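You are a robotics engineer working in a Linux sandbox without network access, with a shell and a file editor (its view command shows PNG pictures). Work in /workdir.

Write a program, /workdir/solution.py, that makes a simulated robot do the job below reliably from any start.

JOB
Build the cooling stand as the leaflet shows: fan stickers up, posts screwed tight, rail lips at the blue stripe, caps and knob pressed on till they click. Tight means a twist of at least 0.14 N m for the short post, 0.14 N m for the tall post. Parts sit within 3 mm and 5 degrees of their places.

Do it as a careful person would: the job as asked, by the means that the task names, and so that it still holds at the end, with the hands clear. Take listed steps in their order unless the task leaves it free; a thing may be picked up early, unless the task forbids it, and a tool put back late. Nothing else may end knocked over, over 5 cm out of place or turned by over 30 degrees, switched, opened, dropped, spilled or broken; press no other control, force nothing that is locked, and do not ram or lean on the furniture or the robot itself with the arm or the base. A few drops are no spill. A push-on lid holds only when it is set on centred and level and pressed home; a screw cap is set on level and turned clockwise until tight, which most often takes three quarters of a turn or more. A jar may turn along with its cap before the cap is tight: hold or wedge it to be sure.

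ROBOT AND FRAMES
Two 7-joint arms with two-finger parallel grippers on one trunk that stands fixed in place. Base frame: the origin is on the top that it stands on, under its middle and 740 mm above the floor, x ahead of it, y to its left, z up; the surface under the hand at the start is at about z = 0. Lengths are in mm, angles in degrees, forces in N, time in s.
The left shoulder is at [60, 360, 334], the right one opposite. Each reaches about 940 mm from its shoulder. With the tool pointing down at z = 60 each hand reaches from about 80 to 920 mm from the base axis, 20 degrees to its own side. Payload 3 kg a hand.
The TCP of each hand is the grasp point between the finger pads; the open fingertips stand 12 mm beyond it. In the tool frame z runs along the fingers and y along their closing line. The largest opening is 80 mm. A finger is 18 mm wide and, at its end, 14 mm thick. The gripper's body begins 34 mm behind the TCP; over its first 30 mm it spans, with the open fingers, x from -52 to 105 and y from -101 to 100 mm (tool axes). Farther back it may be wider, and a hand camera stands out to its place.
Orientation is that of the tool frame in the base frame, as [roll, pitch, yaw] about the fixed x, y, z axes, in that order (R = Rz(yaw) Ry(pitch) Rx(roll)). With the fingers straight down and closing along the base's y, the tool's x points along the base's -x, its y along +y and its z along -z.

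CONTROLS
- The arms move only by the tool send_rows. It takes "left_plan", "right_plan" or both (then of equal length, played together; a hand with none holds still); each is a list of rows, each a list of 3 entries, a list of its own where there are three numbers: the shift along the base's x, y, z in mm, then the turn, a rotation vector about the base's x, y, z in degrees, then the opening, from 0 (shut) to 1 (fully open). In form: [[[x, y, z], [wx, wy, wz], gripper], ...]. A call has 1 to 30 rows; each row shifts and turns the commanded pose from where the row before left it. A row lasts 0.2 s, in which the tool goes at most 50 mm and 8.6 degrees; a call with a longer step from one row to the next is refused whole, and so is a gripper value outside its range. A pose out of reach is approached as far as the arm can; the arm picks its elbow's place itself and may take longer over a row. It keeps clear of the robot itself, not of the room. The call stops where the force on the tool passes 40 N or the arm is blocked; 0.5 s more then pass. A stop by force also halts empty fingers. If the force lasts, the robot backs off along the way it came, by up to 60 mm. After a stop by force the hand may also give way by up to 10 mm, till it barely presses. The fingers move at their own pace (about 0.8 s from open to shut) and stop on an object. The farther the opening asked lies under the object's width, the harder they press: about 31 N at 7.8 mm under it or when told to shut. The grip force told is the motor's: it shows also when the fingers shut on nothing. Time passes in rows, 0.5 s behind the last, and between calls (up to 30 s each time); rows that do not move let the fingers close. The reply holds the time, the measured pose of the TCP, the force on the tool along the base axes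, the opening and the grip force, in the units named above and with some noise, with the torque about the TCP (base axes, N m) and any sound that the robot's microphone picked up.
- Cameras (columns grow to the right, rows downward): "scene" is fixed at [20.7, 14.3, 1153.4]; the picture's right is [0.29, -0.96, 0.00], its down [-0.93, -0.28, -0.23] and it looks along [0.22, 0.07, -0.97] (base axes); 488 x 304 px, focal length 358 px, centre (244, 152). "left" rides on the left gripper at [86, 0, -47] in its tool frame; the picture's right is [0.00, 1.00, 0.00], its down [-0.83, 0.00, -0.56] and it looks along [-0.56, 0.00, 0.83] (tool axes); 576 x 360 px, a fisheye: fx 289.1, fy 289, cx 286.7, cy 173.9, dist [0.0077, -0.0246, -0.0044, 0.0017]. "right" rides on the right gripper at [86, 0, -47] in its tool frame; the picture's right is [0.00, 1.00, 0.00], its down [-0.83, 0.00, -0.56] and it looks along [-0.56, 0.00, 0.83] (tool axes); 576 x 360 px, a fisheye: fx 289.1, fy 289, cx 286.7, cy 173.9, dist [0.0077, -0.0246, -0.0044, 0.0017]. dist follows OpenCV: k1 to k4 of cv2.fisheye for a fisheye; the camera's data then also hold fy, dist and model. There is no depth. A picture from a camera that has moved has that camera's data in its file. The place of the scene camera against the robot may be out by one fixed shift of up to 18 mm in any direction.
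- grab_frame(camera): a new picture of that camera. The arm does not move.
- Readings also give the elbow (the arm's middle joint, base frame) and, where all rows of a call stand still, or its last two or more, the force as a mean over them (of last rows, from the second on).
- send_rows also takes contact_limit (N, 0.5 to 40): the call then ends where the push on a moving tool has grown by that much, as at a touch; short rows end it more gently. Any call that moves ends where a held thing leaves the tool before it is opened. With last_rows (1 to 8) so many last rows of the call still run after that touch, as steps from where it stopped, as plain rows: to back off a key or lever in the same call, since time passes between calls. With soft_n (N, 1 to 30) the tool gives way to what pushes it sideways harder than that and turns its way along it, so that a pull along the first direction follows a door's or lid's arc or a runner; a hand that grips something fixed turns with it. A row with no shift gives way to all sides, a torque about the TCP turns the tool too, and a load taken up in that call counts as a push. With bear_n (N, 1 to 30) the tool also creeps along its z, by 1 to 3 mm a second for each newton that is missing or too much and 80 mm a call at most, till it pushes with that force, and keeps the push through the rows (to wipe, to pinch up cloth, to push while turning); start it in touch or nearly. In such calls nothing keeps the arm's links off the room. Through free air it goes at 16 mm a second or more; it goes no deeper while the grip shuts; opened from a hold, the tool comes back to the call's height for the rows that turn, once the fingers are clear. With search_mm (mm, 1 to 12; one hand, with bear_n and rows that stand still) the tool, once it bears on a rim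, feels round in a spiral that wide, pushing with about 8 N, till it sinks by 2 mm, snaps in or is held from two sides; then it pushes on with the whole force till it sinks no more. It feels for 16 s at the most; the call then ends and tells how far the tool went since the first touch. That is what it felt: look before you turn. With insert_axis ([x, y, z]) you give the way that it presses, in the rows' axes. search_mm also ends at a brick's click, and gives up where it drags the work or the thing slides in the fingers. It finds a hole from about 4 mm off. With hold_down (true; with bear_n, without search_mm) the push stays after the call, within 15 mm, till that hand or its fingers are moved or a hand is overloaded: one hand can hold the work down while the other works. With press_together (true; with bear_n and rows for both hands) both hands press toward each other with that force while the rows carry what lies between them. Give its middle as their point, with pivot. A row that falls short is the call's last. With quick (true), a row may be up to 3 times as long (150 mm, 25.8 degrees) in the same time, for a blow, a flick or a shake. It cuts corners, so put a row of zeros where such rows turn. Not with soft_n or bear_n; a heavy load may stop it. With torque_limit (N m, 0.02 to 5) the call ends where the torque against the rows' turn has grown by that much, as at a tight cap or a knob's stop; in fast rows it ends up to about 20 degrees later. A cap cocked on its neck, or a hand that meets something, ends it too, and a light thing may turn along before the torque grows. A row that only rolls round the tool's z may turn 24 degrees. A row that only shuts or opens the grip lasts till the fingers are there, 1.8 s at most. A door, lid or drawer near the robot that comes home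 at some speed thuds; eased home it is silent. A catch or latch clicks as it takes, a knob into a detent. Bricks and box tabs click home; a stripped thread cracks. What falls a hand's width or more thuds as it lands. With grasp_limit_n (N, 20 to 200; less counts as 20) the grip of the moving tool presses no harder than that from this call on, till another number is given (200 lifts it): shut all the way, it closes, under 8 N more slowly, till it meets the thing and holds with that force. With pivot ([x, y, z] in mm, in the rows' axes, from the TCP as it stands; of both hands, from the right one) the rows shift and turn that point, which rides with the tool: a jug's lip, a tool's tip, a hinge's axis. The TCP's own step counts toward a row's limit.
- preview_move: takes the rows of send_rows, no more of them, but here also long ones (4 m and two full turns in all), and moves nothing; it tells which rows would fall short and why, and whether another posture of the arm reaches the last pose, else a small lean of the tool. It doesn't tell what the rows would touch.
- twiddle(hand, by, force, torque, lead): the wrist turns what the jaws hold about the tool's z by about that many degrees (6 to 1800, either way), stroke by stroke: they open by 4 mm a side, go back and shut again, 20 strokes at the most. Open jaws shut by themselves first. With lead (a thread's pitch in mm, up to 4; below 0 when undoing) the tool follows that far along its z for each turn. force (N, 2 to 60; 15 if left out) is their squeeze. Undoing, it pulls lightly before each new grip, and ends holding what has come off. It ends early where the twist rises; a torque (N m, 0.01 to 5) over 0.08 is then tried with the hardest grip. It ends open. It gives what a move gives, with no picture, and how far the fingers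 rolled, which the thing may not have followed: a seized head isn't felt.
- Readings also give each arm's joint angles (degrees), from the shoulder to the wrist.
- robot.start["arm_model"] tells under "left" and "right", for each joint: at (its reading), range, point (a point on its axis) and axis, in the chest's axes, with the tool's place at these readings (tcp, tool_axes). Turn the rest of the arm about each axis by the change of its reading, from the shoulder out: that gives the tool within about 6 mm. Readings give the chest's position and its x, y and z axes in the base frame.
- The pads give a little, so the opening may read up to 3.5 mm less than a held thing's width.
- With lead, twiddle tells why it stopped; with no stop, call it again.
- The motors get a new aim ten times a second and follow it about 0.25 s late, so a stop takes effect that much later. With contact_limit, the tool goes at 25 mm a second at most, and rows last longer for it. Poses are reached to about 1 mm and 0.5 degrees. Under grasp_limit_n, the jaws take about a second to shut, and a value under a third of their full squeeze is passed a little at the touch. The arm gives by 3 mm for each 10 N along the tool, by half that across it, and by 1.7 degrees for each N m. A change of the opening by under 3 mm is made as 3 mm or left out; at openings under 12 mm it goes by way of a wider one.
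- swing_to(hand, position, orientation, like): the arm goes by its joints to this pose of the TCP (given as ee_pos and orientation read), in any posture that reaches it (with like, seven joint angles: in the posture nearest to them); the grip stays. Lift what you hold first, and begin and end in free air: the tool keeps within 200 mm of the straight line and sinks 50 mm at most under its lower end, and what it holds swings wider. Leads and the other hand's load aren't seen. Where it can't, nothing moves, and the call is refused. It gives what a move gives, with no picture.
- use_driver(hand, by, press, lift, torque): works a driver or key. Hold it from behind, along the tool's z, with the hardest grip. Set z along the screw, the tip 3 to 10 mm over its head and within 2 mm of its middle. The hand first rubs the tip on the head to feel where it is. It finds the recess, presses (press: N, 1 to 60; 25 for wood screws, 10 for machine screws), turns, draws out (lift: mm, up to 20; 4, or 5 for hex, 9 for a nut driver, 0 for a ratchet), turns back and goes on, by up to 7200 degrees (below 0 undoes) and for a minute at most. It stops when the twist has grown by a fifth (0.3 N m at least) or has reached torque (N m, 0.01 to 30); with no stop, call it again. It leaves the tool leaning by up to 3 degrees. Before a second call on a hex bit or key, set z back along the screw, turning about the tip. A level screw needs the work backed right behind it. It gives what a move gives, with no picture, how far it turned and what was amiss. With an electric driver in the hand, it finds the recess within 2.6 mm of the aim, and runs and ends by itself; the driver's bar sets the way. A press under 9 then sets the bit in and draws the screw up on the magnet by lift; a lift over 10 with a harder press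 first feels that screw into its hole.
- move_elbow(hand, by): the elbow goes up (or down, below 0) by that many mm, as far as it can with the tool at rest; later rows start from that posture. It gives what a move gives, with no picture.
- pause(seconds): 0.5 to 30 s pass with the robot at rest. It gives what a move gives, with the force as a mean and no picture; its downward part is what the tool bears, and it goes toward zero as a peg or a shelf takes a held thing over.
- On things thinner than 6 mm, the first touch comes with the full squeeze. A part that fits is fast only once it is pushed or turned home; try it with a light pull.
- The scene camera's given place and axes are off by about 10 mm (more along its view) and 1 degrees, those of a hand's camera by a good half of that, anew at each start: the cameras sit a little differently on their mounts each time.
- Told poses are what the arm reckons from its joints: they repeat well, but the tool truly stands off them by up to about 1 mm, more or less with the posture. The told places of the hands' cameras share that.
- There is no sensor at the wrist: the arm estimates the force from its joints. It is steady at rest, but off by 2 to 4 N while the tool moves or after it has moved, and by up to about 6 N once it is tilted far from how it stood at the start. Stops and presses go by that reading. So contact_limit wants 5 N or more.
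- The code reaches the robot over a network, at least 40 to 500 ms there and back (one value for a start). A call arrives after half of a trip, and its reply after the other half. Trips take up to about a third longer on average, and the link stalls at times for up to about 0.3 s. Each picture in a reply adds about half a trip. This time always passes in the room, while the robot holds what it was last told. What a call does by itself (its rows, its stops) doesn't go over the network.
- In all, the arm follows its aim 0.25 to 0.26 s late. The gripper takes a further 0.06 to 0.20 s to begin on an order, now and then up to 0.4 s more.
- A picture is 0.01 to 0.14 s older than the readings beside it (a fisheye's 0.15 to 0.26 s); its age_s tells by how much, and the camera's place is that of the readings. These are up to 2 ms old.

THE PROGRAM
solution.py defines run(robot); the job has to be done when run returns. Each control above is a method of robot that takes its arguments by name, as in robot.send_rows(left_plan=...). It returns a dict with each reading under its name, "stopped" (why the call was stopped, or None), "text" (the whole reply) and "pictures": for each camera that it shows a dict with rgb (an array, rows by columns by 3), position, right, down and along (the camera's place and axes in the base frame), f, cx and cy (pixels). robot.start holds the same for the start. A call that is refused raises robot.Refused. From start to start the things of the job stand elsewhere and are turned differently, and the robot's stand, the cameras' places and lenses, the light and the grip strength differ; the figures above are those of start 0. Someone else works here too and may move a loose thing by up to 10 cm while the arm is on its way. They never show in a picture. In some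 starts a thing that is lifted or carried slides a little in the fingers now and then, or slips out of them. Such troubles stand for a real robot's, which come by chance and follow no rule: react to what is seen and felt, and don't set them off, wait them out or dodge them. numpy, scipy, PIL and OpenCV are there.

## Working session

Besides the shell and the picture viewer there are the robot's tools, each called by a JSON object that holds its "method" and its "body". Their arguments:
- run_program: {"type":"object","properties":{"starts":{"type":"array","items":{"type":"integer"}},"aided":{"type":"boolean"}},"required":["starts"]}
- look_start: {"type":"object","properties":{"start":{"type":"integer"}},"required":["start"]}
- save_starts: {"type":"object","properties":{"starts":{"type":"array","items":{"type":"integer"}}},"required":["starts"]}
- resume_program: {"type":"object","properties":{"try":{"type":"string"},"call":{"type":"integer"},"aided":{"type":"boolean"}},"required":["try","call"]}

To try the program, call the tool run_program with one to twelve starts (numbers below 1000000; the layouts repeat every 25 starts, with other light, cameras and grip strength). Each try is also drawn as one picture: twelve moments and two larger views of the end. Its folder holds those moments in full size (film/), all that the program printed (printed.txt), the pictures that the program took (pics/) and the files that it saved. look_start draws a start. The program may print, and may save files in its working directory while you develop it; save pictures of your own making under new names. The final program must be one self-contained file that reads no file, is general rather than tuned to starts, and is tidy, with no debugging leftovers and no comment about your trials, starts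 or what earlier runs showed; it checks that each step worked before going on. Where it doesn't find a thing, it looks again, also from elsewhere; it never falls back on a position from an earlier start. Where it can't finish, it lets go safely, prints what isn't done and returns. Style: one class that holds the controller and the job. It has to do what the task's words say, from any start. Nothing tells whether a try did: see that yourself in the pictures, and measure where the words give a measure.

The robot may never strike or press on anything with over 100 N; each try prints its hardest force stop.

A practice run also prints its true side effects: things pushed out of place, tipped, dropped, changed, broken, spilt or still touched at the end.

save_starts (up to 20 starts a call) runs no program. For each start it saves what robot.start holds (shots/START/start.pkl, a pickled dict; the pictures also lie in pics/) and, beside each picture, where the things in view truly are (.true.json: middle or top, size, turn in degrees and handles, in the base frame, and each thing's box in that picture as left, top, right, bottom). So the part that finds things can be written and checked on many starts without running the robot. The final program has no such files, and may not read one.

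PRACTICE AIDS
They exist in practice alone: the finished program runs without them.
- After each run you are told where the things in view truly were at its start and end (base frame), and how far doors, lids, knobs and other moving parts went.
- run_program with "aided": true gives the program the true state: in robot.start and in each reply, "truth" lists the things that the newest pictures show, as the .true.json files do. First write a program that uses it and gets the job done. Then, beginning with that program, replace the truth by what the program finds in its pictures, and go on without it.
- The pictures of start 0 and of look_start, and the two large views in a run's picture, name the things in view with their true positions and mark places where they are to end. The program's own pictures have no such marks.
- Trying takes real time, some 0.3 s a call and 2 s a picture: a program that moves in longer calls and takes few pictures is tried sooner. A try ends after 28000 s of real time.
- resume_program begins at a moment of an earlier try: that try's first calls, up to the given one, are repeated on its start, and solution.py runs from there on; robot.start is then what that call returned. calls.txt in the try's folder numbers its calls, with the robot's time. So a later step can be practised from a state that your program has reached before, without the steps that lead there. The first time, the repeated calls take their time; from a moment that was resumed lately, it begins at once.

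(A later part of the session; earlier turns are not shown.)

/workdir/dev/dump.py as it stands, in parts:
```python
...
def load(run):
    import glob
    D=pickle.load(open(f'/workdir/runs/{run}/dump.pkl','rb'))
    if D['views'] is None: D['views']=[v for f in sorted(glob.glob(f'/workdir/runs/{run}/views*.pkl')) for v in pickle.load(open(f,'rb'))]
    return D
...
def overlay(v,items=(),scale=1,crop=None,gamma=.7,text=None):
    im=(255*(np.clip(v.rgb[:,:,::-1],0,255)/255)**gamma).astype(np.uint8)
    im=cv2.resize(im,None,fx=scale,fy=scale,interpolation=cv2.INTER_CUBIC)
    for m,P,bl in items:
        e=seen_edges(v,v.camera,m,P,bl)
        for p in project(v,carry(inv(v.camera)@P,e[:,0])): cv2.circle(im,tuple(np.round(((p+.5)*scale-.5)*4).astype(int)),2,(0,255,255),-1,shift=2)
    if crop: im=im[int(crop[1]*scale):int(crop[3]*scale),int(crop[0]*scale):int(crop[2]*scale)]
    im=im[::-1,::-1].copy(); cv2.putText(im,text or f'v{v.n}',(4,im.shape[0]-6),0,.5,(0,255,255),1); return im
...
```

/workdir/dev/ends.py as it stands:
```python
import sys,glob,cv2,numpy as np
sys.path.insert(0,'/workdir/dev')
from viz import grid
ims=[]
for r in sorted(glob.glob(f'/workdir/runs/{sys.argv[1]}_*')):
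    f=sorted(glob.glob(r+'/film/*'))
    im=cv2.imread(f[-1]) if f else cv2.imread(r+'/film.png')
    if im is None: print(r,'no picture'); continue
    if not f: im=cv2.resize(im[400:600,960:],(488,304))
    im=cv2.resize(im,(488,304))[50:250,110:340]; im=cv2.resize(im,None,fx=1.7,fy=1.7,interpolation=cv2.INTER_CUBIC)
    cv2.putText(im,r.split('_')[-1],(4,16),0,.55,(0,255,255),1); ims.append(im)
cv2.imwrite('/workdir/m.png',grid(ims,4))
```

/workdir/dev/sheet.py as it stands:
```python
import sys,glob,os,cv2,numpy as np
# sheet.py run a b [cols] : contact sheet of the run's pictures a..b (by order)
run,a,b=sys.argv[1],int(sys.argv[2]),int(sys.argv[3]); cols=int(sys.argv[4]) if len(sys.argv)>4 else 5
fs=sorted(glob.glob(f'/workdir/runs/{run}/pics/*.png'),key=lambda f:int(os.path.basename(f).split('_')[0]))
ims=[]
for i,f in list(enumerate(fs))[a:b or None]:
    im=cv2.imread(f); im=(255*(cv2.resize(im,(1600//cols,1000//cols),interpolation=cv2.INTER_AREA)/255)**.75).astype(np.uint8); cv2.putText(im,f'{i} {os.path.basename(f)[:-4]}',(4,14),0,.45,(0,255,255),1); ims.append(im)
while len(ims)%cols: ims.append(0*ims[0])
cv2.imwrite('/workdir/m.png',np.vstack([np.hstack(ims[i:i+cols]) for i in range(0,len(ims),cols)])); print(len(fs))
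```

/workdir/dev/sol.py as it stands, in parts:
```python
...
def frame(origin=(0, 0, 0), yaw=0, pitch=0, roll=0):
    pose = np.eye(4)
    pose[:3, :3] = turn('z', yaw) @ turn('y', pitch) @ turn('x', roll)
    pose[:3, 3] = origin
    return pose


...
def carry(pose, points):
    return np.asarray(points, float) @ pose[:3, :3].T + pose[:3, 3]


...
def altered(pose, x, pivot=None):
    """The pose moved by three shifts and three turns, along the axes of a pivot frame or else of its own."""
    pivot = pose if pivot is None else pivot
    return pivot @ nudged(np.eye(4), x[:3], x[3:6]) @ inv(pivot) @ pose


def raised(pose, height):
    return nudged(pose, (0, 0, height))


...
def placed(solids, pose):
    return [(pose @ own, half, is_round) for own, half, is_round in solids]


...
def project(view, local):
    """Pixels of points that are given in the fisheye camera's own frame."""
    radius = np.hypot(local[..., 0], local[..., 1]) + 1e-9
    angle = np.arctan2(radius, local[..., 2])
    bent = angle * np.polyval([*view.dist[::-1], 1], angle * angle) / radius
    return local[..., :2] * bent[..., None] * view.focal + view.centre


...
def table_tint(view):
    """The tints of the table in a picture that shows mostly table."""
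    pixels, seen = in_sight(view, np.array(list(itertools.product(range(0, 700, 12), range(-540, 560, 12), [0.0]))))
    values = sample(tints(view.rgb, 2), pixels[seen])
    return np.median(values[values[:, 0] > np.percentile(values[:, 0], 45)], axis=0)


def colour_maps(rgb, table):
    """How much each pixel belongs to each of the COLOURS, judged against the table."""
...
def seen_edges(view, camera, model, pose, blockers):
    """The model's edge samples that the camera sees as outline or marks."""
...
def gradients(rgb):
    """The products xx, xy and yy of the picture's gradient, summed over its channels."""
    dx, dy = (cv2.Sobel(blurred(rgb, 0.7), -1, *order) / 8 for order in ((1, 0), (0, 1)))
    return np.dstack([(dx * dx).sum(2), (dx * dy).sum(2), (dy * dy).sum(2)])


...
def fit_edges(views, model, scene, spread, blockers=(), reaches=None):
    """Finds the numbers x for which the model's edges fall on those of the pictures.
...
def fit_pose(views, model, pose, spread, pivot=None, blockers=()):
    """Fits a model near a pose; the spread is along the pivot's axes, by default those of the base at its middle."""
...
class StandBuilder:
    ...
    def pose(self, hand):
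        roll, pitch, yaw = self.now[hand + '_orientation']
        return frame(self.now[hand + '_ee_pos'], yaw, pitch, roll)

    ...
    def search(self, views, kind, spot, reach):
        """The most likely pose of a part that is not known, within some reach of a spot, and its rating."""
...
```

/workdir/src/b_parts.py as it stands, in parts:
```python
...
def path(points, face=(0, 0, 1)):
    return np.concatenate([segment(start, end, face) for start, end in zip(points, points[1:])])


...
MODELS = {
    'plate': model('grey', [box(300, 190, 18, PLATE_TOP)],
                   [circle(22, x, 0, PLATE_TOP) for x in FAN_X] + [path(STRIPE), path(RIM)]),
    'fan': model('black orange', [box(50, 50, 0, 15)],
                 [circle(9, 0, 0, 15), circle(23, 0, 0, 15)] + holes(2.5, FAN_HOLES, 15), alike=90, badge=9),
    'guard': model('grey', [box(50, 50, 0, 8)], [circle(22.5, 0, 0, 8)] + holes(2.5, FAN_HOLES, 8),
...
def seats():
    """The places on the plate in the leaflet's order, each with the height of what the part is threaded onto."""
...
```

{"method": "run_program", "body": {"starts": [403,407,411,415,418,419,420,423]}}

```text
start 403: the program ran to its end; ended at 2812 s after 1464 calls; force stops 0; side effects: none; picture: runs/039_start403/film.png
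truly, at the start (base frame, mm): cooler plate middle [297.0, 13.0, 27.0], turned -86.0 degrees; small fan middle [111.0, 140.0, 8.0], turned -91.0 degrees; fan guard middle [360.0, 220.0, 16.0], turned -90.0 degrees; small fan middle [239.0, 269.0, 8.0], turned -4.0 degrees; fan guard middle [362.0, 316.0, 16.0], turned -91.0 degrees; small fan middle [270.0, 449.0, 8.0], turned -28.0 degrees; fan guard middle [360.0, 390.0, 16.0], turned -90.0 degrees; lipped rail middle [467.0, 330.0, 14.0], turned -93.0 degrees; plain rail middle [475.0, -251.0, 7.0], turned -88.0 degrees; pin cap middle [152.0, -261.0, 7.0], turned -25.0 degrees; pin cap middle [330.0, -252.0, 7.0], turned 115.0 degrees; pin cap middle [188.0, -384.0, 7.0], turned 113.0 degrees; short post middle [270.0, -201.0, 13.0], turned -36.0 degrees; short post middle [312.0, -333.0, 13.0], turned -127.0 degrees; tall post middle [249.0, -396.0, 13.0], turned 89.0 degrees; tall post middle [368.0, -450.0, 13.0], turned -95.0 degrees
truly, at the end (base frame, mm): cooler plate middle [295.0, 12.0, 27.0], turned -87.0 degrees; small fan middle [290.0, 87.0, 32.0], turned -87.0 degrees; fan guard middle [290.0, 87.0, 43.0], turned -87.0 degrees; small fan middle [295.0, 12.0, 32.0], turned 3.0 degrees; fan guard middle [295.0, 12.0, 43.0], turned -87.0 degrees; small fan middle [298.0, -63.0, 32.0], turned 3.0 degrees; fan guard middle [299.0, -63.0, 43.0], turned -177.0 degrees; lipped rail middle [222.0, 7.0, 80.0], turned -87.0 degrees; plain rail middle [367.0, 16.0, 97.0], turned -87.0 degrees; pin cap middle [274.0, 31.0, 54.0], turned -104.0 degrees; pin cap middle [269.0, 105.0, 54.0], turned -47.0 degrees; pin cap middle [316.0, -7.0, 54.0], turned -158.0 degrees; pin cap middle [312.0, 68.0, 54.0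], turned 133.0 degrees; pin cap middle [278.0, -44.0, 54.0], turned 53.0 degrees; pin cap middle [320.0, -82.0, 54.0], turned 174.0 degrees; short post middle [216.0, 135.0, 50.0], turned -101.0 degrees
the short post bears a twist of 0.39 N m after 3.9 turns
the short post bears a twist of 0.22 N m after 3.9 turns
the tall post bears a twist of 0.35 N m after 3.9 turns
the tall post bears a twist of 0.25 N m after 3.9 turns
the lipped rail is not in its place
the lipped rail does not lie level on the posts
The stand is built.

start 407: the program ran to its end; ended at 3043 s after 1504 calls; force stops 0; side effects: none; picture: runs/039_start407/film.png
truly, at the start (base frame, mm): cooler plate middle [300.0, 150.0, 27.0], turned -90.0 degrees; small fan middle [181.0, 388.0, 8.0], turned -161.0 degrees; fan guard middle [354.0, 357.0, 16.0], turned -90.0 degrees; small fan middle [217.0, 510.0, 8.0], turned 13.0 degrees; fan guard middle [359.0, 450.0, 16.0], turned -86.0 degrees; small fan middle [125.0, 527.0, 8.0], turned -8.0 degrees; fan guard middle [357.0, 535.0, 16.0], turned -92.0 degrees; lipped rail middle [462.0, 464.0, 14.0], turned -86.0 degrees; plain rail middle [447.0, -186.0, 7.0], turned -94.0 degrees; pin cap middle [347.0, -47.0, 7.0], turned -63.0 degrees; short post middle [364.0, -102.0, 13.0], turned 141.0 degrees; short post middle [382.0, -197.0, 13.0], turned -56.0 degrees; tall post middle [301.0, -227.0, 13.0], turned -174.0 degrees; tall post middle [303.0, -392.0, 13.0], turned -105.0 degrees; speed knob middle [291.0, -35.0, 8.0], turned -94.0 degrees; leaflet middle [622.0, 177.0, 133.0], turned -92.0 degrees
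truly, at the end (base frame, mm): cooler plate middle [294.0, 150.0, 27.0], turned -90.0 degrees; small fan middle [294.0, 75.0, 32.0], turned 0.0 degrees; fan guard middle [295.0, 225.0, 43.0], turned -90.0 degrees; small fan middle [295.0, 225.0, 32.0], turned -90.0 degrees; fan guard middle [295.0, 150.0, 43.0], turned 180.0 degrees; small fan middle [295.0, 150.0, 32.0], turned 180.0 degrees; fan guard middle [293.0, 75.0, 43.0], turned 180.0 degrees; lipped rail middle [222.0, 150.0, 80.0], turned -90.0 degrees; plain rail middle [366.0, 149.0, 97.0], turned -90.0 degrees; pin cap middle [274.0, 95.0, 54.0], turned -19.0 degrees; pin cap middle [275.0, 245.0, 54.0], turned -49.0 degrees; pin cap middle [315.0, 204.0, 54.0], turned -175.0 degrees; pin cap middle [314.0, 129.0, 54.0], turned -165.0 degrees; pin cap middle [274.0, 170.0, 54.0], turned -147.0 degrees; pin cap middle [313.0, 54.0, 54.0], turned 18.0 degrees; short post middle [223.0, 278.0, 50.0], turned 12.0 degrees
the short post slipped out of the right hand
the short post bears a twist of 0.33 N m after 4.0 turns
the short post is no longer where it was
the short post bears a twist of 0.21 N m after 3.8 turns
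the tall post bears a twist of 0.22 N m after 3.9 turns
the tall post slipped out of the left hand
the tall post bears a twist of 0.28 N m after 3.9 turns
The stand is built.

start 411: the program ran to its end; ended at 2357 s after 1260 calls; force stops 0; side effects: none; picture: runs/039_start411/film.png
truly, at the start (base frame, mm): cooler plate middle [308.0, -146.0, 27.0], turned -93.0 degrees; small fan middle [75.0, -76.0, 8.0], turned -75.0 degrees; fan guard middle [360.0, 70.0, 16.0], turned -90.0 degrees; small fan middle [94.0, 114.0, 8.0], turned 163.0 degrees; fan guard middle [365.0, 170.0, 16.0], turned -89.0 degrees; small fan middle [168.0, 270.0, 8.0], turned 161.0 degrees; fan guard middle [360.0, 240.0, 16.0], turned -90.0 degrees; lipped rail middle [466.0, 183.0, 14.0], turned -90.0 degrees; plain rail middle [439.0, -477.0, 7.0], turned -95.0 degrees; pin cap middle [150.0, -301.0, 7.0], turned -143.0 degrees; pin cap middle [364.0, -361.0, 7.0], turned -115.0 degrees; pin cap middle [289.0, -405.0, 7.0], turned -21.0 degrees; pin cap middle [361.0, -406.0, 7.0], turned -54.0 degrees; pin cap middle [212.0, -506.0, 7.0], turned -41.0 degrees; pin cap middle [353.0, -645.0, 7.0], turned -11.0 degrees; short post middle [302.0, -356.0, 26.0], turned -113.0 degrees
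truly, at the end (base frame, mm): cooler plate middle [306.0, -148.0, 27.0], turned -93.0 degrees; small fan middle [302.0, -222.0, 32.0], turned 177.0 degrees; fan guard middle [310.0, -73.0, 43.0], turned -93.0 degrees; small fan middle [310.0, -72.0, 32.0], turned 87.0 degrees; fan guard middle [306.0, -148.0, 43.0], turned -93.0 degrees; small fan middle [306.0, -147.0, 32.0], turned 177.0 degrees; fan guard middle [302.0, -222.0, 43.0], turned -93.0 degrees; lipped rail middle [235.0, -143.0, 80.0], turned -93.0 degrees; plain rail middle [378.0, -151.0, 97.0], turned -93.0 degrees; pin cap middle [322.0, -243.0, 54.0], turned -82.0 degrees; pin cap middle [291.0, -52.0, 54.0], turned -102.0 degrees; pin cap middle [287.0, -127.0, 54.0], turned -112.0 degrees; pin cap middle [329.0, -94.0, 54.0], turned -26.0 degrees; pin cap middle [325.0, -168.0, 54.0], turned -27.0 degrees; pin cap middle [284.0, -201.0, 54.0], turned -74.0 degrees; short post middle [241.0, -16.0, 50.0], turned -101.0 degrees
the short post bears a twist of 0.25 N m after 3.9 turns
the short post bears a twist of 0.29 N m after 3.8 turns
the tall post bears a twist of 0.29 N m after 3.9 turns
the tall post bears a twist of 0.22 N m after 4.0 turns
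The stand is built.

start 415: the program ran to its end; ended at 2422 s after 1297 calls; force stops 0; side effects: none; picture: runs/039_start415/film.png
truly, at the start (base frame, mm): cooler plate middle [237.0, -85.0, 27.0], turned -3.0 degrees; small fan middle [321.0, 70.0, 8.0], turned -62.0 degrees; fan guard middle [363.0, 167.0, 16.0], turned -94.0 degrees; small fan middle [84.0, 120.0, 8.0], turned 180.0 degrees; fan guard middle [366.0, 252.0, 16.0], turned -91.0 degrees; small fan middle [99.0, 232.0, 8.0], turned -155.0 degrees; fan guard middle [363.0, 339.0, 16.0], turned -86.0 degrees; lipped rail middle [448.0, 164.0, 14.0], turned -93.0 degrees; plain rail middle [455.0, -346.0, 7.0], turned -92.0 degrees; pin cap middle [188.0, -230.0, 7.0], turned -114.0 degrees; pin cap middle [205.0, -310.0, 7.0], turned 49.0 degrees; pin cap middle [263.0, -264.0, 7.0], turned -75.0 degrees; pin cap middle [277.0, -331.0, 7.0], turned -170.0 degrees; pin cap middle [298.0, -506.0, 7.0], turned -165.0 degrees; pin cap middle [193.0, -556.0, 7.0], turned 171.0 degrees; short post middle [372.0, -238.0, 13.0], turned 77.0 degrees
truly, at the end (base frame, mm): cooler plate middle [233.0, -83.0, 27.0], turned -3.0 degrees; small fan middle [233.0, -82.0, 32.0], turned -93.0 degrees; fan guard middle [158.0, -79.0, 43.0], turned 177.0 degrees; small fan middle [158.0, -79.0, 32.0], turned -93.0 degrees; fan guard middle [233.0, -83.0, 43.0], turned 177.0 degrees; small fan middle [308.0, -86.0, 32.0], turned 177.0 degrees; fan guard middle [308.0, -86.0, 43.0], turned -93.0 degrees; lipped rail middle [229.0, -155.0, 80.0], turned -3.0 degrees; plain rail middle [237.0, -11.0, 97.0], turned 177.0 degrees; pin cap middle [137.0, -97.0, 54.0], turned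 -117.0 degrees; pin cap middle [329.0, -68.0, 54.0], turned -145.0 degrees; pin cap middle [179.0, -60.0, 54.0], turned -78.0 degrees; pin cap middle [212.0, -101.0, 54.0], turned -157.0 degrees; pin cap middle [254.0, -64.0, 54.0], turned 147.0 degrees; pin cap middle [286.0, -106.0, 54.0], turned 137.0 degrees; short post middle [101.0, -148.0, 50.0], turned -103.0 degrees
the fan is no longer where it was
the short post bears a twist of 0.25 N m after 3.9 turns
the short post bears a twist of 0.27 N m after 3.9 turns
the tall post bears a twist of 0.22 N m after 3.9 turns
the tall post bears a twist of 0.20 N m after 3.8 turns
The stand is built.

start 418: the program ran to its end; ended at 2092 s after 1109 calls; force stops 0; side effects: none; picture: runs/039_start418/film.png
truly, at the start (base frame, mm): cooler plate middle [300.0, 0.0, 27.0], turned -90.0 degrees; small fan middle [274.0, 221.0, 8.0], turned -132.0 degrees; fan guard middle [360.0, 220.0, 16.0], turned -90.0 degrees; small fan middle [273.0, 311.0, 8.0], turned 29.0 degrees; fan guard middle [360.0, 305.0, 16.0], turned -90.0 degrees; small fan middle [280.0, 420.0, 8.0], turned 155.0 degrees; fan guard middle [360.0, 390.0, 16.0], turned -90.0 degrees; lipped rail middle [462.0, 282.0, 14.0], turned -92.0 degrees; plain rail middle [456.0, -322.0, 7.0], turned -89.0 degrees; pin cap middle [207.0, -180.0, 7.0], turned -160.0 degrees; pin cap middle [369.0, -182.0, 7.0], turned 179.0 degrees; pin cap middle [216.0, -320.0, 7.0], turned -116.0 degrees; pin cap middle [362.0, -336.0, 7.0], turned -71.0 degrees; pin cap middle [364.0, -393.0, 7.0], turned 176.0 degrees; pin cap middle [400.0, -396.0, 7.0], turned 36.0 degrees; short post middle [299.0, -209.0, 13.0], turned -111.0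 degrees
truly, at the end (base frame, mm): cooler plate middle [294.0, -1.0, 27.0], turned -90.0 degrees; small fan middle [295.0, 75.0, 32.0], turned 180.0 degrees; fan guard middle [294.0, 75.0, 43.0], turned -90.0 degrees; small fan middle [294.0, 0.0, 32.0], turned 0.0 degrees; fan guard middle [295.0, -1.0, 43.0], turned -90.0 degrees; small fan middle [294.0, -75.0, 32.0], turned 180.0 degrees; fan guard middle [294.0, -75.0, 43.0], turned 179.0 degrees; lipped rail middle [222.0, 1.0, 80.0], turned -90.0 degrees; plain rail middle [367.0, -1.0, 97.0], turned -90.0 degrees; pin cap middle [275.0, 95.0, 54.0], turned -132.0 degrees; pin cap middle [315.0, 54.0, 54.0], turned -167.0 degrees; pin cap middle [274.0, 20.0, 54.0], turned -71.0 degrees; pin cap middle [314.0, -21.0, 54.0], turned -56.0 degrees; pin cap middle [274.0, -55.0, 54.0], turned -80.0 degrees; pin cap middle [313.0, -96.0, 54.0], turned 100.0 degrees; short post middle [223.0, 128.0, 50.0], turned 96.0 degrees
the right arm did not reach its posture
the short post bears a twist of 0.22 N m after 3.8 turns
the short post bears a twist of 0.22 N m after 4.0 turns
the tall post bears a twist of 0.18 N m after 3.9 turns
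the tall post bears a twist of 0.21 N m after 3.9 turns
The stand is built.

start 419: the program ran to its end; ended at 2023 s after 1171 calls; force stops 0; side effects: none; picture: runs/039_start419/film.png
truly, at the start (base frame, mm): cooler plate middle [247.0, 88.0, 27.0], turned -17.0 degrees; small fan middle [230.0, 291.0, 8.0], turned 161.0 degrees; fan guard middle [360.0, 270.0, 16.0], turned -90.0 degrees; small fan middle [282.0, 417.0, 8.0], turned -52.0 degrees; fan guard middle [360.0, 355.0, 16.0], turned -90.0 degrees; fan guard middle [360.0, 440.0, 16.0], turned -90.0 degrees; lipped rail middle [495.0, 442.0, 14.0], turned 88.0 degrees; plain rail middle [454.0, -297.0, 7.0], turned -92.0 degrees; pin cap middle [349.0, -111.0, 7.0], turned 16.0 degrees; short post middle [374.0, -179.0, 26.0], turned -103.0 degrees; short post middle [314.0, -235.0, 13.0], turned 113.0 degrees; tall post middle [381.0, -331.0, 13.0], turned 119.0 degrees; tall post middle [271.0, -406.0, 13.0], turned -99.0 degrees; speed knob middle [458.0, -116.0, 8.0], turned 20.0 degrees; leaflet middle [606.0, 34.0, 133.0], turned -96.0 degrees
truly, at the end (base frame, mm): cooler plate middle [245.0, 92.0, 27.0], turned -17.0 degrees; small fan middle [173.0, 114.0, 32.0], turned 162.0 degrees; fan guard middle [173.0, 114.0, 43.0], turned -108.0 degrees; small fan middle [245.0, 92.0, 32.0], turned -18.0 degrees; fan guard middle [244.0, 91.0, 43.0], turned -107.0 degrees; small fan middle [316.0, 69.0, 32.0], turned 73.0 degrees; fan guard middle [316.0, 69.0, 43.0], turned -107.0 degrees; lipped rail middle [223.0, 24.0, 80.0], turned -17.0 degrees; plain rail middle [267.0, 161.0, 97.0], turned -17.0 degrees; pin cap middle [198.0, 127.0, 54.0],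 turned 59.0 degrees; pin cap middle [220.0, 79.0, 54.0], turned -172.0 degrees; pin cap middle [270.0, 105.0, 54.0], turned 63.0 degrees; pin cap middle [291.0, 56.0, 54.0], turned -93.0 degrees; pin cap middle [341.0, 83.0, 54.0], turned -5.0 degrees; short post middle [345.0, -15.0, 50.0], turned 38.0 degrees; tall post middle [388.0, 123.0, 62.0], turned 5.0 degrees
the short post bears a twist of 0.27 N m after 3.9 turns
the short post bears a twist of 0.21 N m after 3.9 turns
the tall post bears a twist of 0.30 N m after 3.9 turns
the tall post bears a twist of 0.20 N m after 3.9 turns
The stand is built.

start 420: the program ran to its end; ended at 2817 s after 1424 calls; force stops 1, the hardest at 57 N; side effects: none; picture: runs/039_start420/film.png
truly, at the start (base frame, mm): cooler plate middle [292.0, -39.0, 27.0], turned 2.0 degrees; small fan middle [183.0, 187.0, 8.0], turned 13.0 degrees; fan guard middle [360.0, 220.0, 16.0], turned -90.0 degrees; small fan middle [211.0, 294.0, 8.0], turned -112.0 degrees; fan guard middle [359.0, 286.0, 16.0], turned -91.0 degrees; small fan middle [188.0, 387.0, 8.0], turned -132.0 degrees; fan guard middle [362.0, 377.0, 16.0], turned -91.0 degrees; lipped rail middle [437.0, 293.0, 14.0], turned -92.0 degrees; plain rail middle [404.0, -359.0, 7.0], turned 89.0 degrees; pin cap middle [293.0, -245.0, 7.0], turned 174.0 degrees; pin cap middle [311.0, -276.0, 7.0], turned -26.0 degrees; pin cap middle [302.0, -202.0, 7.0], turned -142.0 degrees; pin cap middle [308.0, -166.0, 7.0], turned -42.0 degrees; short post middle [351.0, -222.0, 26.0], turned -105.0 degrees; short post middle [251.0, -330.0, 13.0], turned 169.0 degrees; tall post middle [337.0, -380.0, 13.0], turned 69.0 degrees
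truly, at the end (base frame, mm): cooler plate middle [289.0, -39.0, 27.0], turned 3.0 degrees; small fan middle [215.0, -42.0, 32.0], turned 3.0 degrees; fan guard middle [215.0, -43.0, 43.0], turned -87.0 degrees; small fan middle [290.0, -39.0, 32.0], turned -177.0 degrees; fan guard middle [289.0, -39.0, 43.0], turned -87.0 degrees; small fan middle [365.0, -35.0, 32.0], turned 93.0 degrees; fan guard middle [364.0, -35.0, 43.0], turned -87.0 degrees; lipped rail middle [293.0, -110.0, 80.0], turned 3.0 degrees; plain rail middle [286.0, 33.0, 97.0], turned -177.0 degrees; pin cap middle [270.0, -60.0, 54.0], turned 177.0 degrees; pin cap middle [308.0, -18.0, 54.0], turned -7.0 degrees; pin cap middle [233.0, -22.0, 54.0], turned -140.0 degrees; pin cap middle [196.0, -64.0, 54.0], turned -53.0 degrees; pin cap middle [383.0, -13.0, 54.0], turned 15.0 degrees; pin cap middle [345.0, -56.0, 54.0], turned -89.0 degrees; short post middle [166.0, -118.0, 50.0], turned -113.0 degrees
the right hand cannot come down
the short post bears a twist of 0.28 N m after 3.9 turns
the short post bears a twist of 0.29 N m after 3.9 turns
the tall post bears a twist of 0.20 N m after 4.3 turns
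the tall post is no longer where it was
the tall post bears a twist of 0.43 N m after 3.9 turns
The stand is built.

start 423: the program ran to its end; ended at 2488 s after 1349 calls; force stops 0; side effects: none; picture: runs/039_start423/film.png
truly, at the start (base frame, mm): cooler plate middle [227.0, 131.0, 27.0], turned 176.0 degrees; small fan middle [187.0, 312.0, 8.0], turned -30.0 degrees; fan guard middle [360.0, 370.0, 16.0], turned -90.0 degrees; small fan middle [286.0, 293.0, 8.0], turned -173.0 degrees; fan guard middle [357.0, 448.0, 16.0], turned -87.0 degrees; fan guard middle [360.0, 540.0, 16.0], turned -90.0 degrees; lipped rail middle [421.0, 447.0, 14.0], turned -90.0 degrees; plain rail middle [534.0, -171.0, 7.0], turned -82.0 degrees; pin cap middle [279.0, 0.0, 7.0], turned -132.0 degrees; pin cap middle [365.0, -167.0, 7.0], turned -51.0 degrees; pin cap middle [220.0, -109.0, 7.0], turned 59.0 degrees; pin cap middle [251.0, -347.0, 7.0], turned -80.0 degrees; short post middle [385.0, -44.0, 26.0], turned -108.0 degrees; short post middle [295.0, -90.0, 13.0], turned -22.0 degrees; tall post middle [290.0, -218.0, 13.0], turned -157.0 degrees; tall post middle [384.0, -249.0, 13.0], turned -136.0 degrees
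truly, at the end (base frame, mm): cooler plate middle [226.0, 133.0, 27.0], turned 176.0 degrees; small fan middle [227.0, 133.0, 32.0], turned -4.0 degrees; fan guard middle [301.0, 127.0, 43.0], turned -94.0 degrees; small fan middle [301.0, 128.0, 32.0], turned 176.0 degrees; fan guard middle [227.0, 132.0, 43.0], turned -94.0 degrees; small fan middle [152.0, 138.0, 32.0], turned -4.0 degrees; fan guard middle [152.0, 138.0, 43.0], turned -95.0 degrees; lipped rail middle [232.0, 205.0, 80.0], turned 176.0 degrees; plain rail middle [222.0, 61.0, 97.0], turned -4.0 degrees; pin cap middle [323.0, 146.0, 54.0], turned -136.0 degrees; pin cap middle [130.0, 119.0, 54.0], turned 38.0 degrees; pin cap middle [280.0, 109.0, 54.0], turned -11.0 degrees; pin cap middle [248.0, 151.0, 54.0], turned -49.0 degrees; pin cap middle [205.0, 114.0, 54.0], turned -161.0 degrees; pin cap middle [173.0, 156.0, 54.0], turned -174.0 degrees; short post middle [359.0, 195.0, 50.0], turned -76.0 degrees
the cap is no longer where it was
the right arm finds no clear way
the right arm finds no clear way
the short post bears a twist of 0.27 N m after 4.1 turns
the short post bears a twist of 0.42 N m after 3.9 turns
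the tall post bears a twist of 0.22 N m after 3.9 turns
the tall post bears a twist of 0.24 N m after 3.8 turns
The stand is built.
```

```bash
cd /workdir; md5sum solution.py dev/final_v2.py; python dev/ends.py 039; cp m.png m0.png; python dev/sheet.py 039_start403 -30 0 6
```

```text
054a5a937c04398109e2a44b6ea9b528  solution.py
054a5a937c04398109e2a44b6ea9b528  dev/final_v2.py
179
```

View /workdir/m0.png

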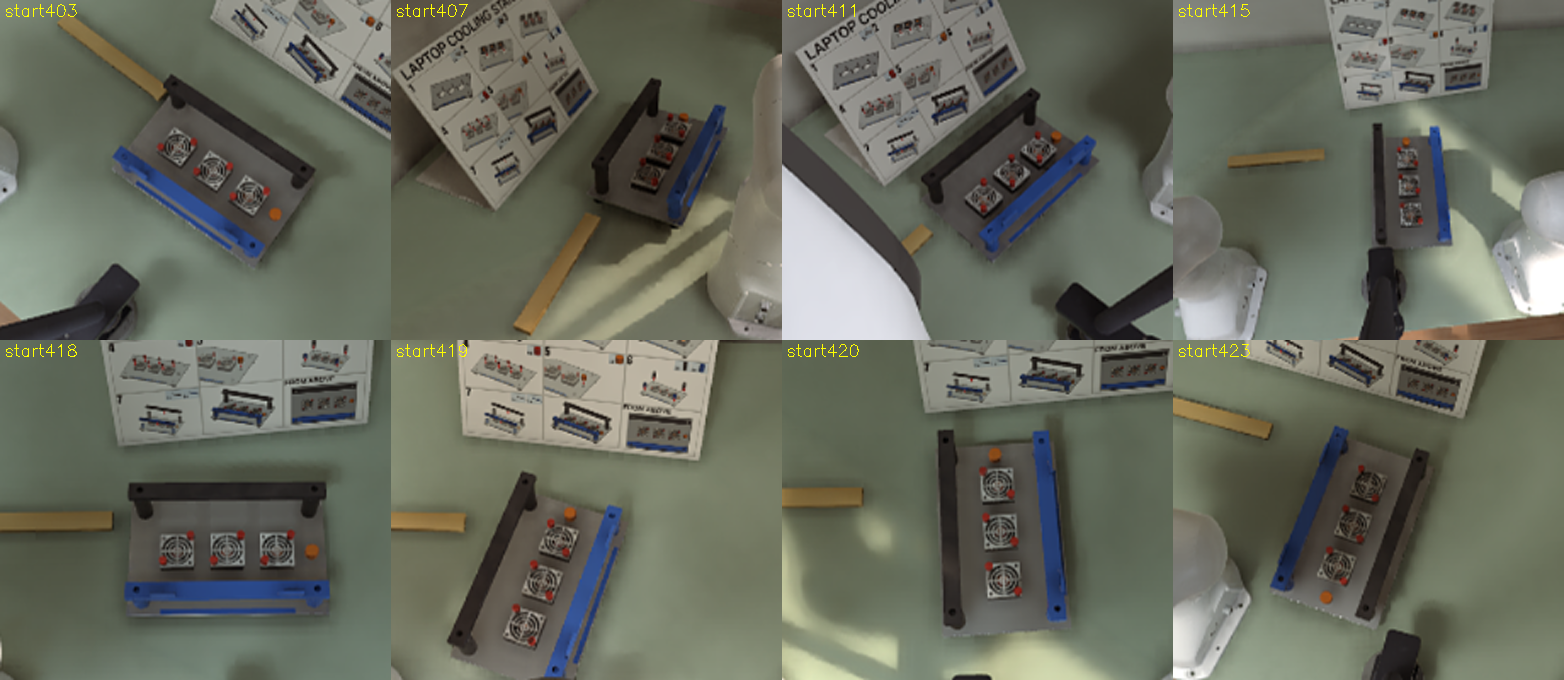

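View /workdir/m.png

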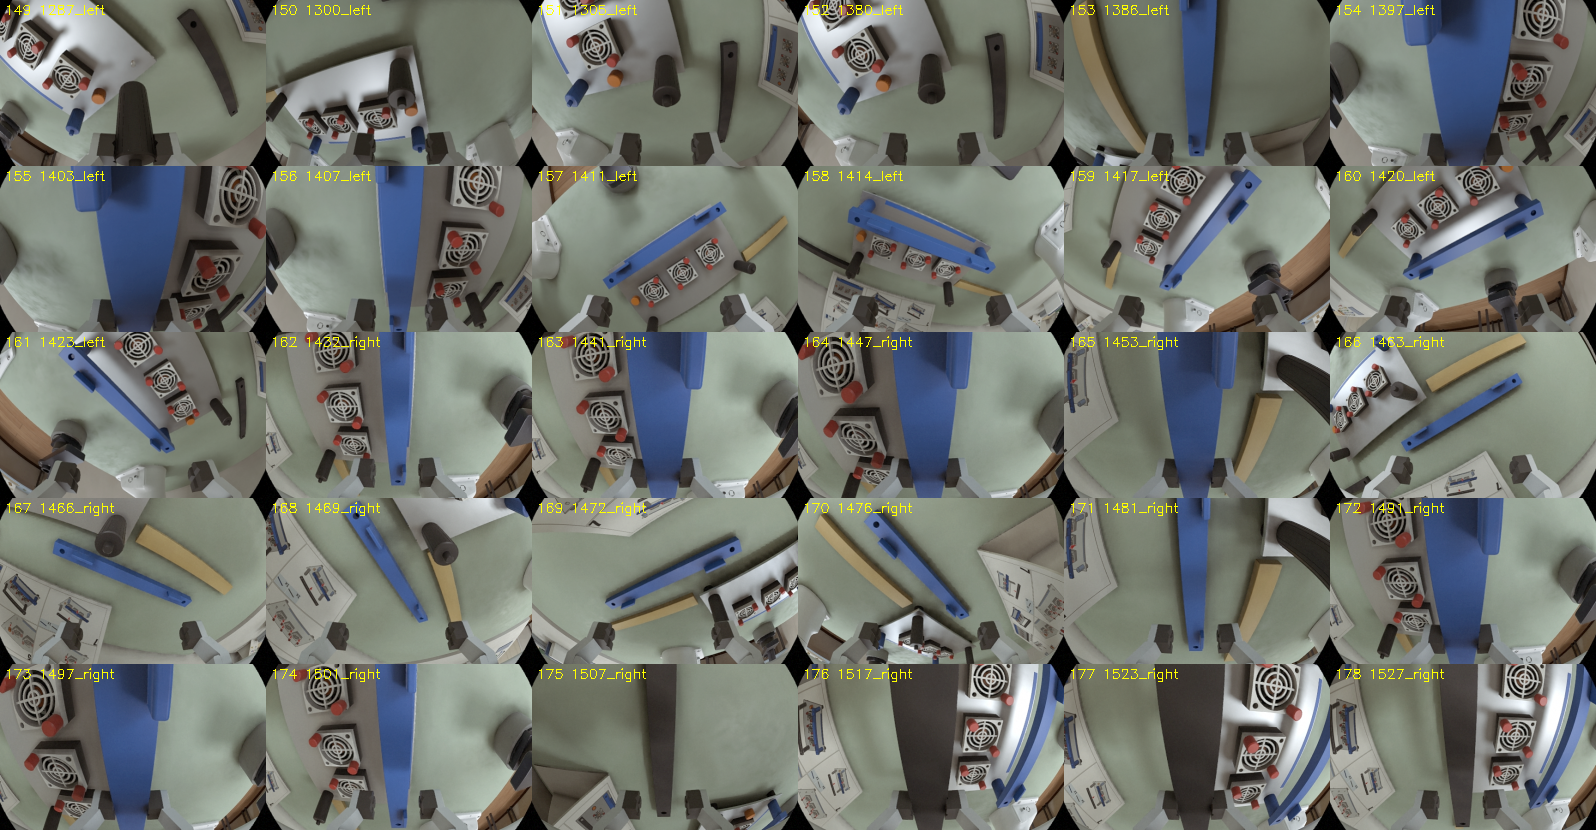

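```bash
cd /workdir && python dev/sheet.py 039_start403 158 162 2
```

```text
179
```

View /workdir/m.png

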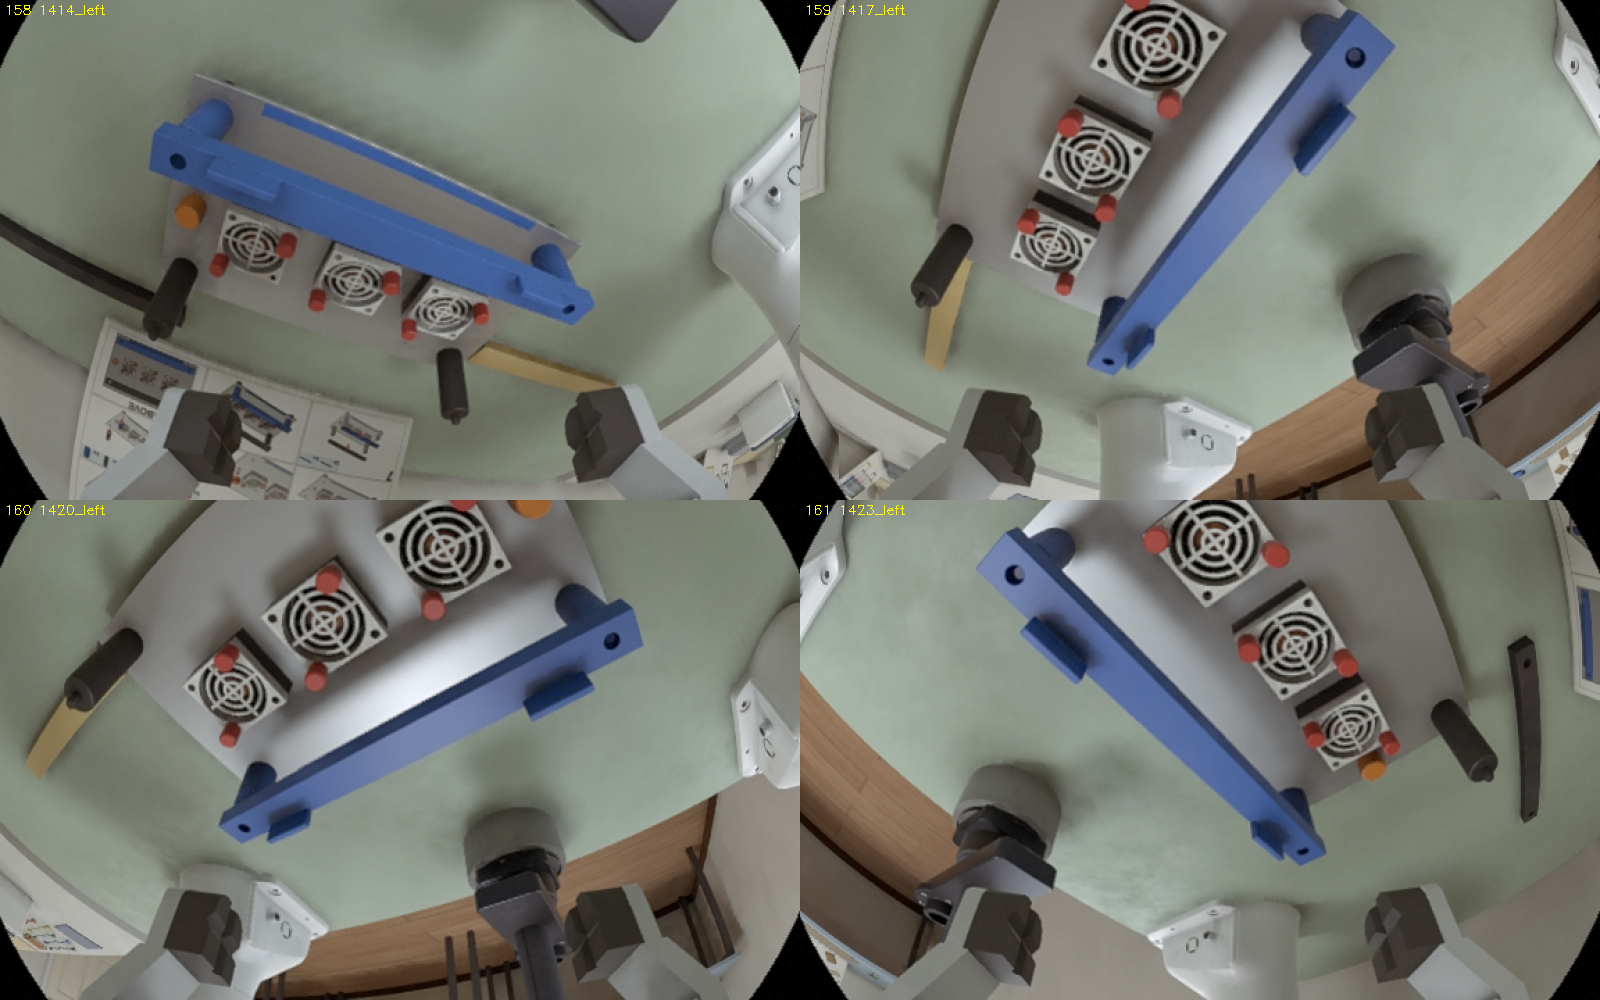

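```bash
cd /workdir && cat > dev/t67.py <<'E'
import sys,glob,json,os; sys.path.insert(0,'/workdir/dev')
from dump import *
np.set_printoptions(precision=2)
fs=sorted(glob.glob('runs/039_start403/pics/*.png'),key=lambda f:int(os.path.basename(f).split('_')[0]))
def V(i):
    c=json.load(open(fs[i][:-4]+'.json')); told=frame(c['position']); told[:3,:3]=np.array([c['right'],c['down'],c['along']]).T
    v=Record(rgb=cv2.imread(fs[i])[:,:,::-1].astype(np.float32),focal=np.array([c['f'],c['fy']]),centre=np.array([c['cx'],c['cy']]),dist=c['dist'],told=told,camera=told,blockers=[],n=i)
    v.tint=table_tint(v); v.colours,v.gradients=colour_maps(v.rgb,v.tint),gradients(v.rgb); return v
views=[V(i) for i in range(157,162)]; plate=MODELS['plate']; start=frame((295,12,0),-87); spread=np.array([10,10,0,0,0,3,6,6,8,1,1,1.0]); marks=[]
for v in views:
    f=fit_pose([v],plate,start,(12,12,6,.5,.5,1.5)); p=seen_edges(v,v.camera,plate,f.pose,())[::10,0]; marks.append((v,p,project(v,carry(inv(v.camera)@f.pose,p))))
scene=lambda x,v:(altered(v.told,x[6:]),altered(start,x[:6]))
rough=least_squares(lambda x:np.concatenate([(project(v,carry(np.linalg.solve(*scene(x*spread,v)),p))-px).ravel() for v,p,px in marks]+[x]),0*spread,loss='cauchy',f_scale=2).x*spread
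f=fit_edges(views,plate,lambda x,v:scene(rough+x,v),spread,reaches=(5,4,3,2,2)); x=rough+f.x; print(x,f.share)
for v in views: v.camera,P=scene(x,v)
seat=P@seats()[17].pose; m=MODELS['lipped rail']
r=fit_pose(views,m,seat,(2,2,3,2,2,1),seat); print(r.x,r.share); print('holes against seat',carry(inv(seat)@r.pose,np.array([[-128,0,0],[128,0,0.]])))
E
python dev/t67.py
```

```text
[-0.49 -0.85  0.    0.    0.    0.66 -3.45 -3.23 14.47 -0.48  0.62 -0.2 ] 0.550187617260788
[-0.72  0.36 -1.27 -0.33  0.1   0.26] 0.9128763613068546
holes against seat [[-128.72   -0.22   -1.04]
 [ 127.28    0.95   -1.5 ]]
```

```bash
cd /workdir && cat > dev/t68.py <<'E'
exec(open('/workdir/dev/t67.py').read().split('views=[V(i)')[0])
print([os.path.basename(f)[:-4] for f in fs[:20]])
plate=MODELS['plate']; spread=np.array([10,10,0,0,0,3,6,6,8,1,1,1.0]); M={}
for hand in ('left','right'):
    views=[V(i) for i in range(18) if hand in fs[i]]; start=frame((297,13,0),-86); marks=[]
    for v in views:
        f=fit_pose([v],plate,start,(12,12,6,.5,.5,1.5))
        if f.share>.45 and f.count>250: p=seen_edges(v,v.camera,plate,f.pose,())[::10,0]; marks.append((v,p,project(v,carry(inv(v.camera)@f.pose,p))))
    scene=lambda x,v:(altered(v.told,x[6:]),altered(start,x[:6]))
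    rough=least_squares(lambda x:np.concatenate([(project(v,carry(np.linalg.solve(*scene(x*spread,v)),p))-px).ravel() for v,p,px in marks]+[x]),0*spread,loss='cauchy',f_scale=2).x*spread
    f=fit_edges(views,plate,lambda x,v:scene(rough+x,v),spread,reaches=(5,4,3,2,2)); x=rough+f.x; print(hand,len(views),x,round(f.share,2)); M[hand]=altered(np.eye(4),x[6:])
P=frame((294.6,11.5,0),-86.5); S=seats(); m=MODELS['lipped rail']
for i in (156,162,174):
    v=V(i); v.camera=v.told@M['left' if 'left' in fs[i] else 'right']
    sol=[placed(MODELS[s.kind].solids,P@s.pose) for s in S[:18]]
    f=fit_pose([v],plate,P,(2,2,.7,.05,.05,.6),frame(carry(P,(0,-72,24))),sum(sol,[]))
    r=fit_pose([v],m,f.pose@S[17].pose,(1,1,2,.5,.5,.5),blockers=sum(sol[:17],[]))
    print(i,'plate',f.x,f.doubt[:3],round(f.share,2),f.count,'rail',r.x,round(r.share,2))
for i in (154,155,163,164,172,173):
    v=V(i); v.camera=v.told@M['left' if 'left' in fs[i] else 'right']; up=39*(i in (154,163,172))
    p=raised(P@S[17].pose,up); r=fit_pose([v],m,p,(2.5,1.5,2.5,.8,3,.6),p); print(i,'rail against seat',r.x,round(r.share,2))
E
python dev/t68.py
```

```text
['000_scene', '000_left', '000_right', '008_left', '011_left', '015_left', '018_left', '022_left', '026_left', '029_left', '033_left', '037_left', '047_right', '051_right', '055_right', '059_right', '063_right', '067_right', '070_right', '074_right']
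left 10 [-0.19 -0.23  0.    0.    0.   -0.08 -3.01 -0.71 14.38 -0.1   0.5   0.17] 0.86
right 7 [-0.01 -0.34  0.    0.    0.   -0.13  2.9  -0.89  0.17  0.28 -0.02  0.75] 0.91
156 plate [ 1.05  0.02 -0.6  -0.    0.01 -0.33] [0.19 0.64 0.21] 0.86 286 rail [-1.02  0.92  1.59  0.55  0.08  0.59] 0.73
162 plate [-0.54  0.74  0.    0.    0.   -0.32] [0.08 0.52 0.2 ] 0.87 452 rail [ 0.42 -0.08 -0.01  0.28  0.12  0.28] 0.93
174 plate [-0.29  1.47 -0.29  0.01  0.01 -0.36] [0.09 0.62 0.2 ] 0.7 432 rail [-1.14 -1.12  1.69 -0.6   0.04 -0.1 ] 0.84
154 rail against seat [ 0.32 -0.24  0.38 -0.08 -0.14 -0.46] 0.84
155 rail against seat [-0.44  0.35  0.06 -0.02 -0.33 -0.07] 0.85
163 rail against seat [-1.35  1.13 -0.77 -0.14  0.13 -0.74] 0.89
164 rail against seat [-0.93 -0.65  0.63 -0.04  1.22 -0.31] 0.77
172 rail against seat [-1.58 -0.66  0.23 -0.16  1.13  0.01] 0.8
173 rail against seat [-0.45 -1.42  0.73 -0.09  1.22  0.01] 0.76
```

```bash
cd /workdir && cat >> dev/t68.py <<'E'
ims=[]
for i,sp in ((164,(2.5,1.5,2.5,.8,3,.6)),(156,(1,1,2,.5,.5,.5))):
    v=V(i); v.camera=v.told@M['left' if 'left' in fs[i] else 'right']; p=P@S[17].pose; r=fit_pose([v],m,p,sp,p)
    ims.append(overlay(v,[(m,r.pose,[])],3,(160,0,430,360)))
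cv2.imwrite('m.png',np.hstack(ims))
E
python dev/t68.py >/dev/null; grep -h 'fit check_seat' runs/03[2-4]*/debug.log | python -c "
import sys,re,collections
d=collections.defaultdict(list)
for l in sys.stdin:
    k=re.search(r'check_seat (.*) v\d+ x\[(.*?)\]',l); d[k[1]].append(float(k[2].replace('-',' -').split()[2]))
for k,v in d.items(): v.sort(); print(k,len(v),v[:3],v[-3:])"
```

```text
fan 69 [-1.1, -1.1, -1.1] [-0.3, -0.3, -0.1]
guard 69 [-0.1, 0.0, -0.0] [0.5, 0.6, 0.6]
short post 92 [-0.9, -0.2, -0.2] [3.8, 3.8, 3.9]
tall post 91 [-0.6, 0.0, 0.0] [4.7, 4.9, 5.0]
lipped rail 23 [-1.7, -1.6, -1.0] [0.5, 0.6, 0.7]
plain rail 23 [-1.0, -0.9, -0.8] [-0.1, -0.1, -0.1]
cap 1 [0.9] [0.9]
```

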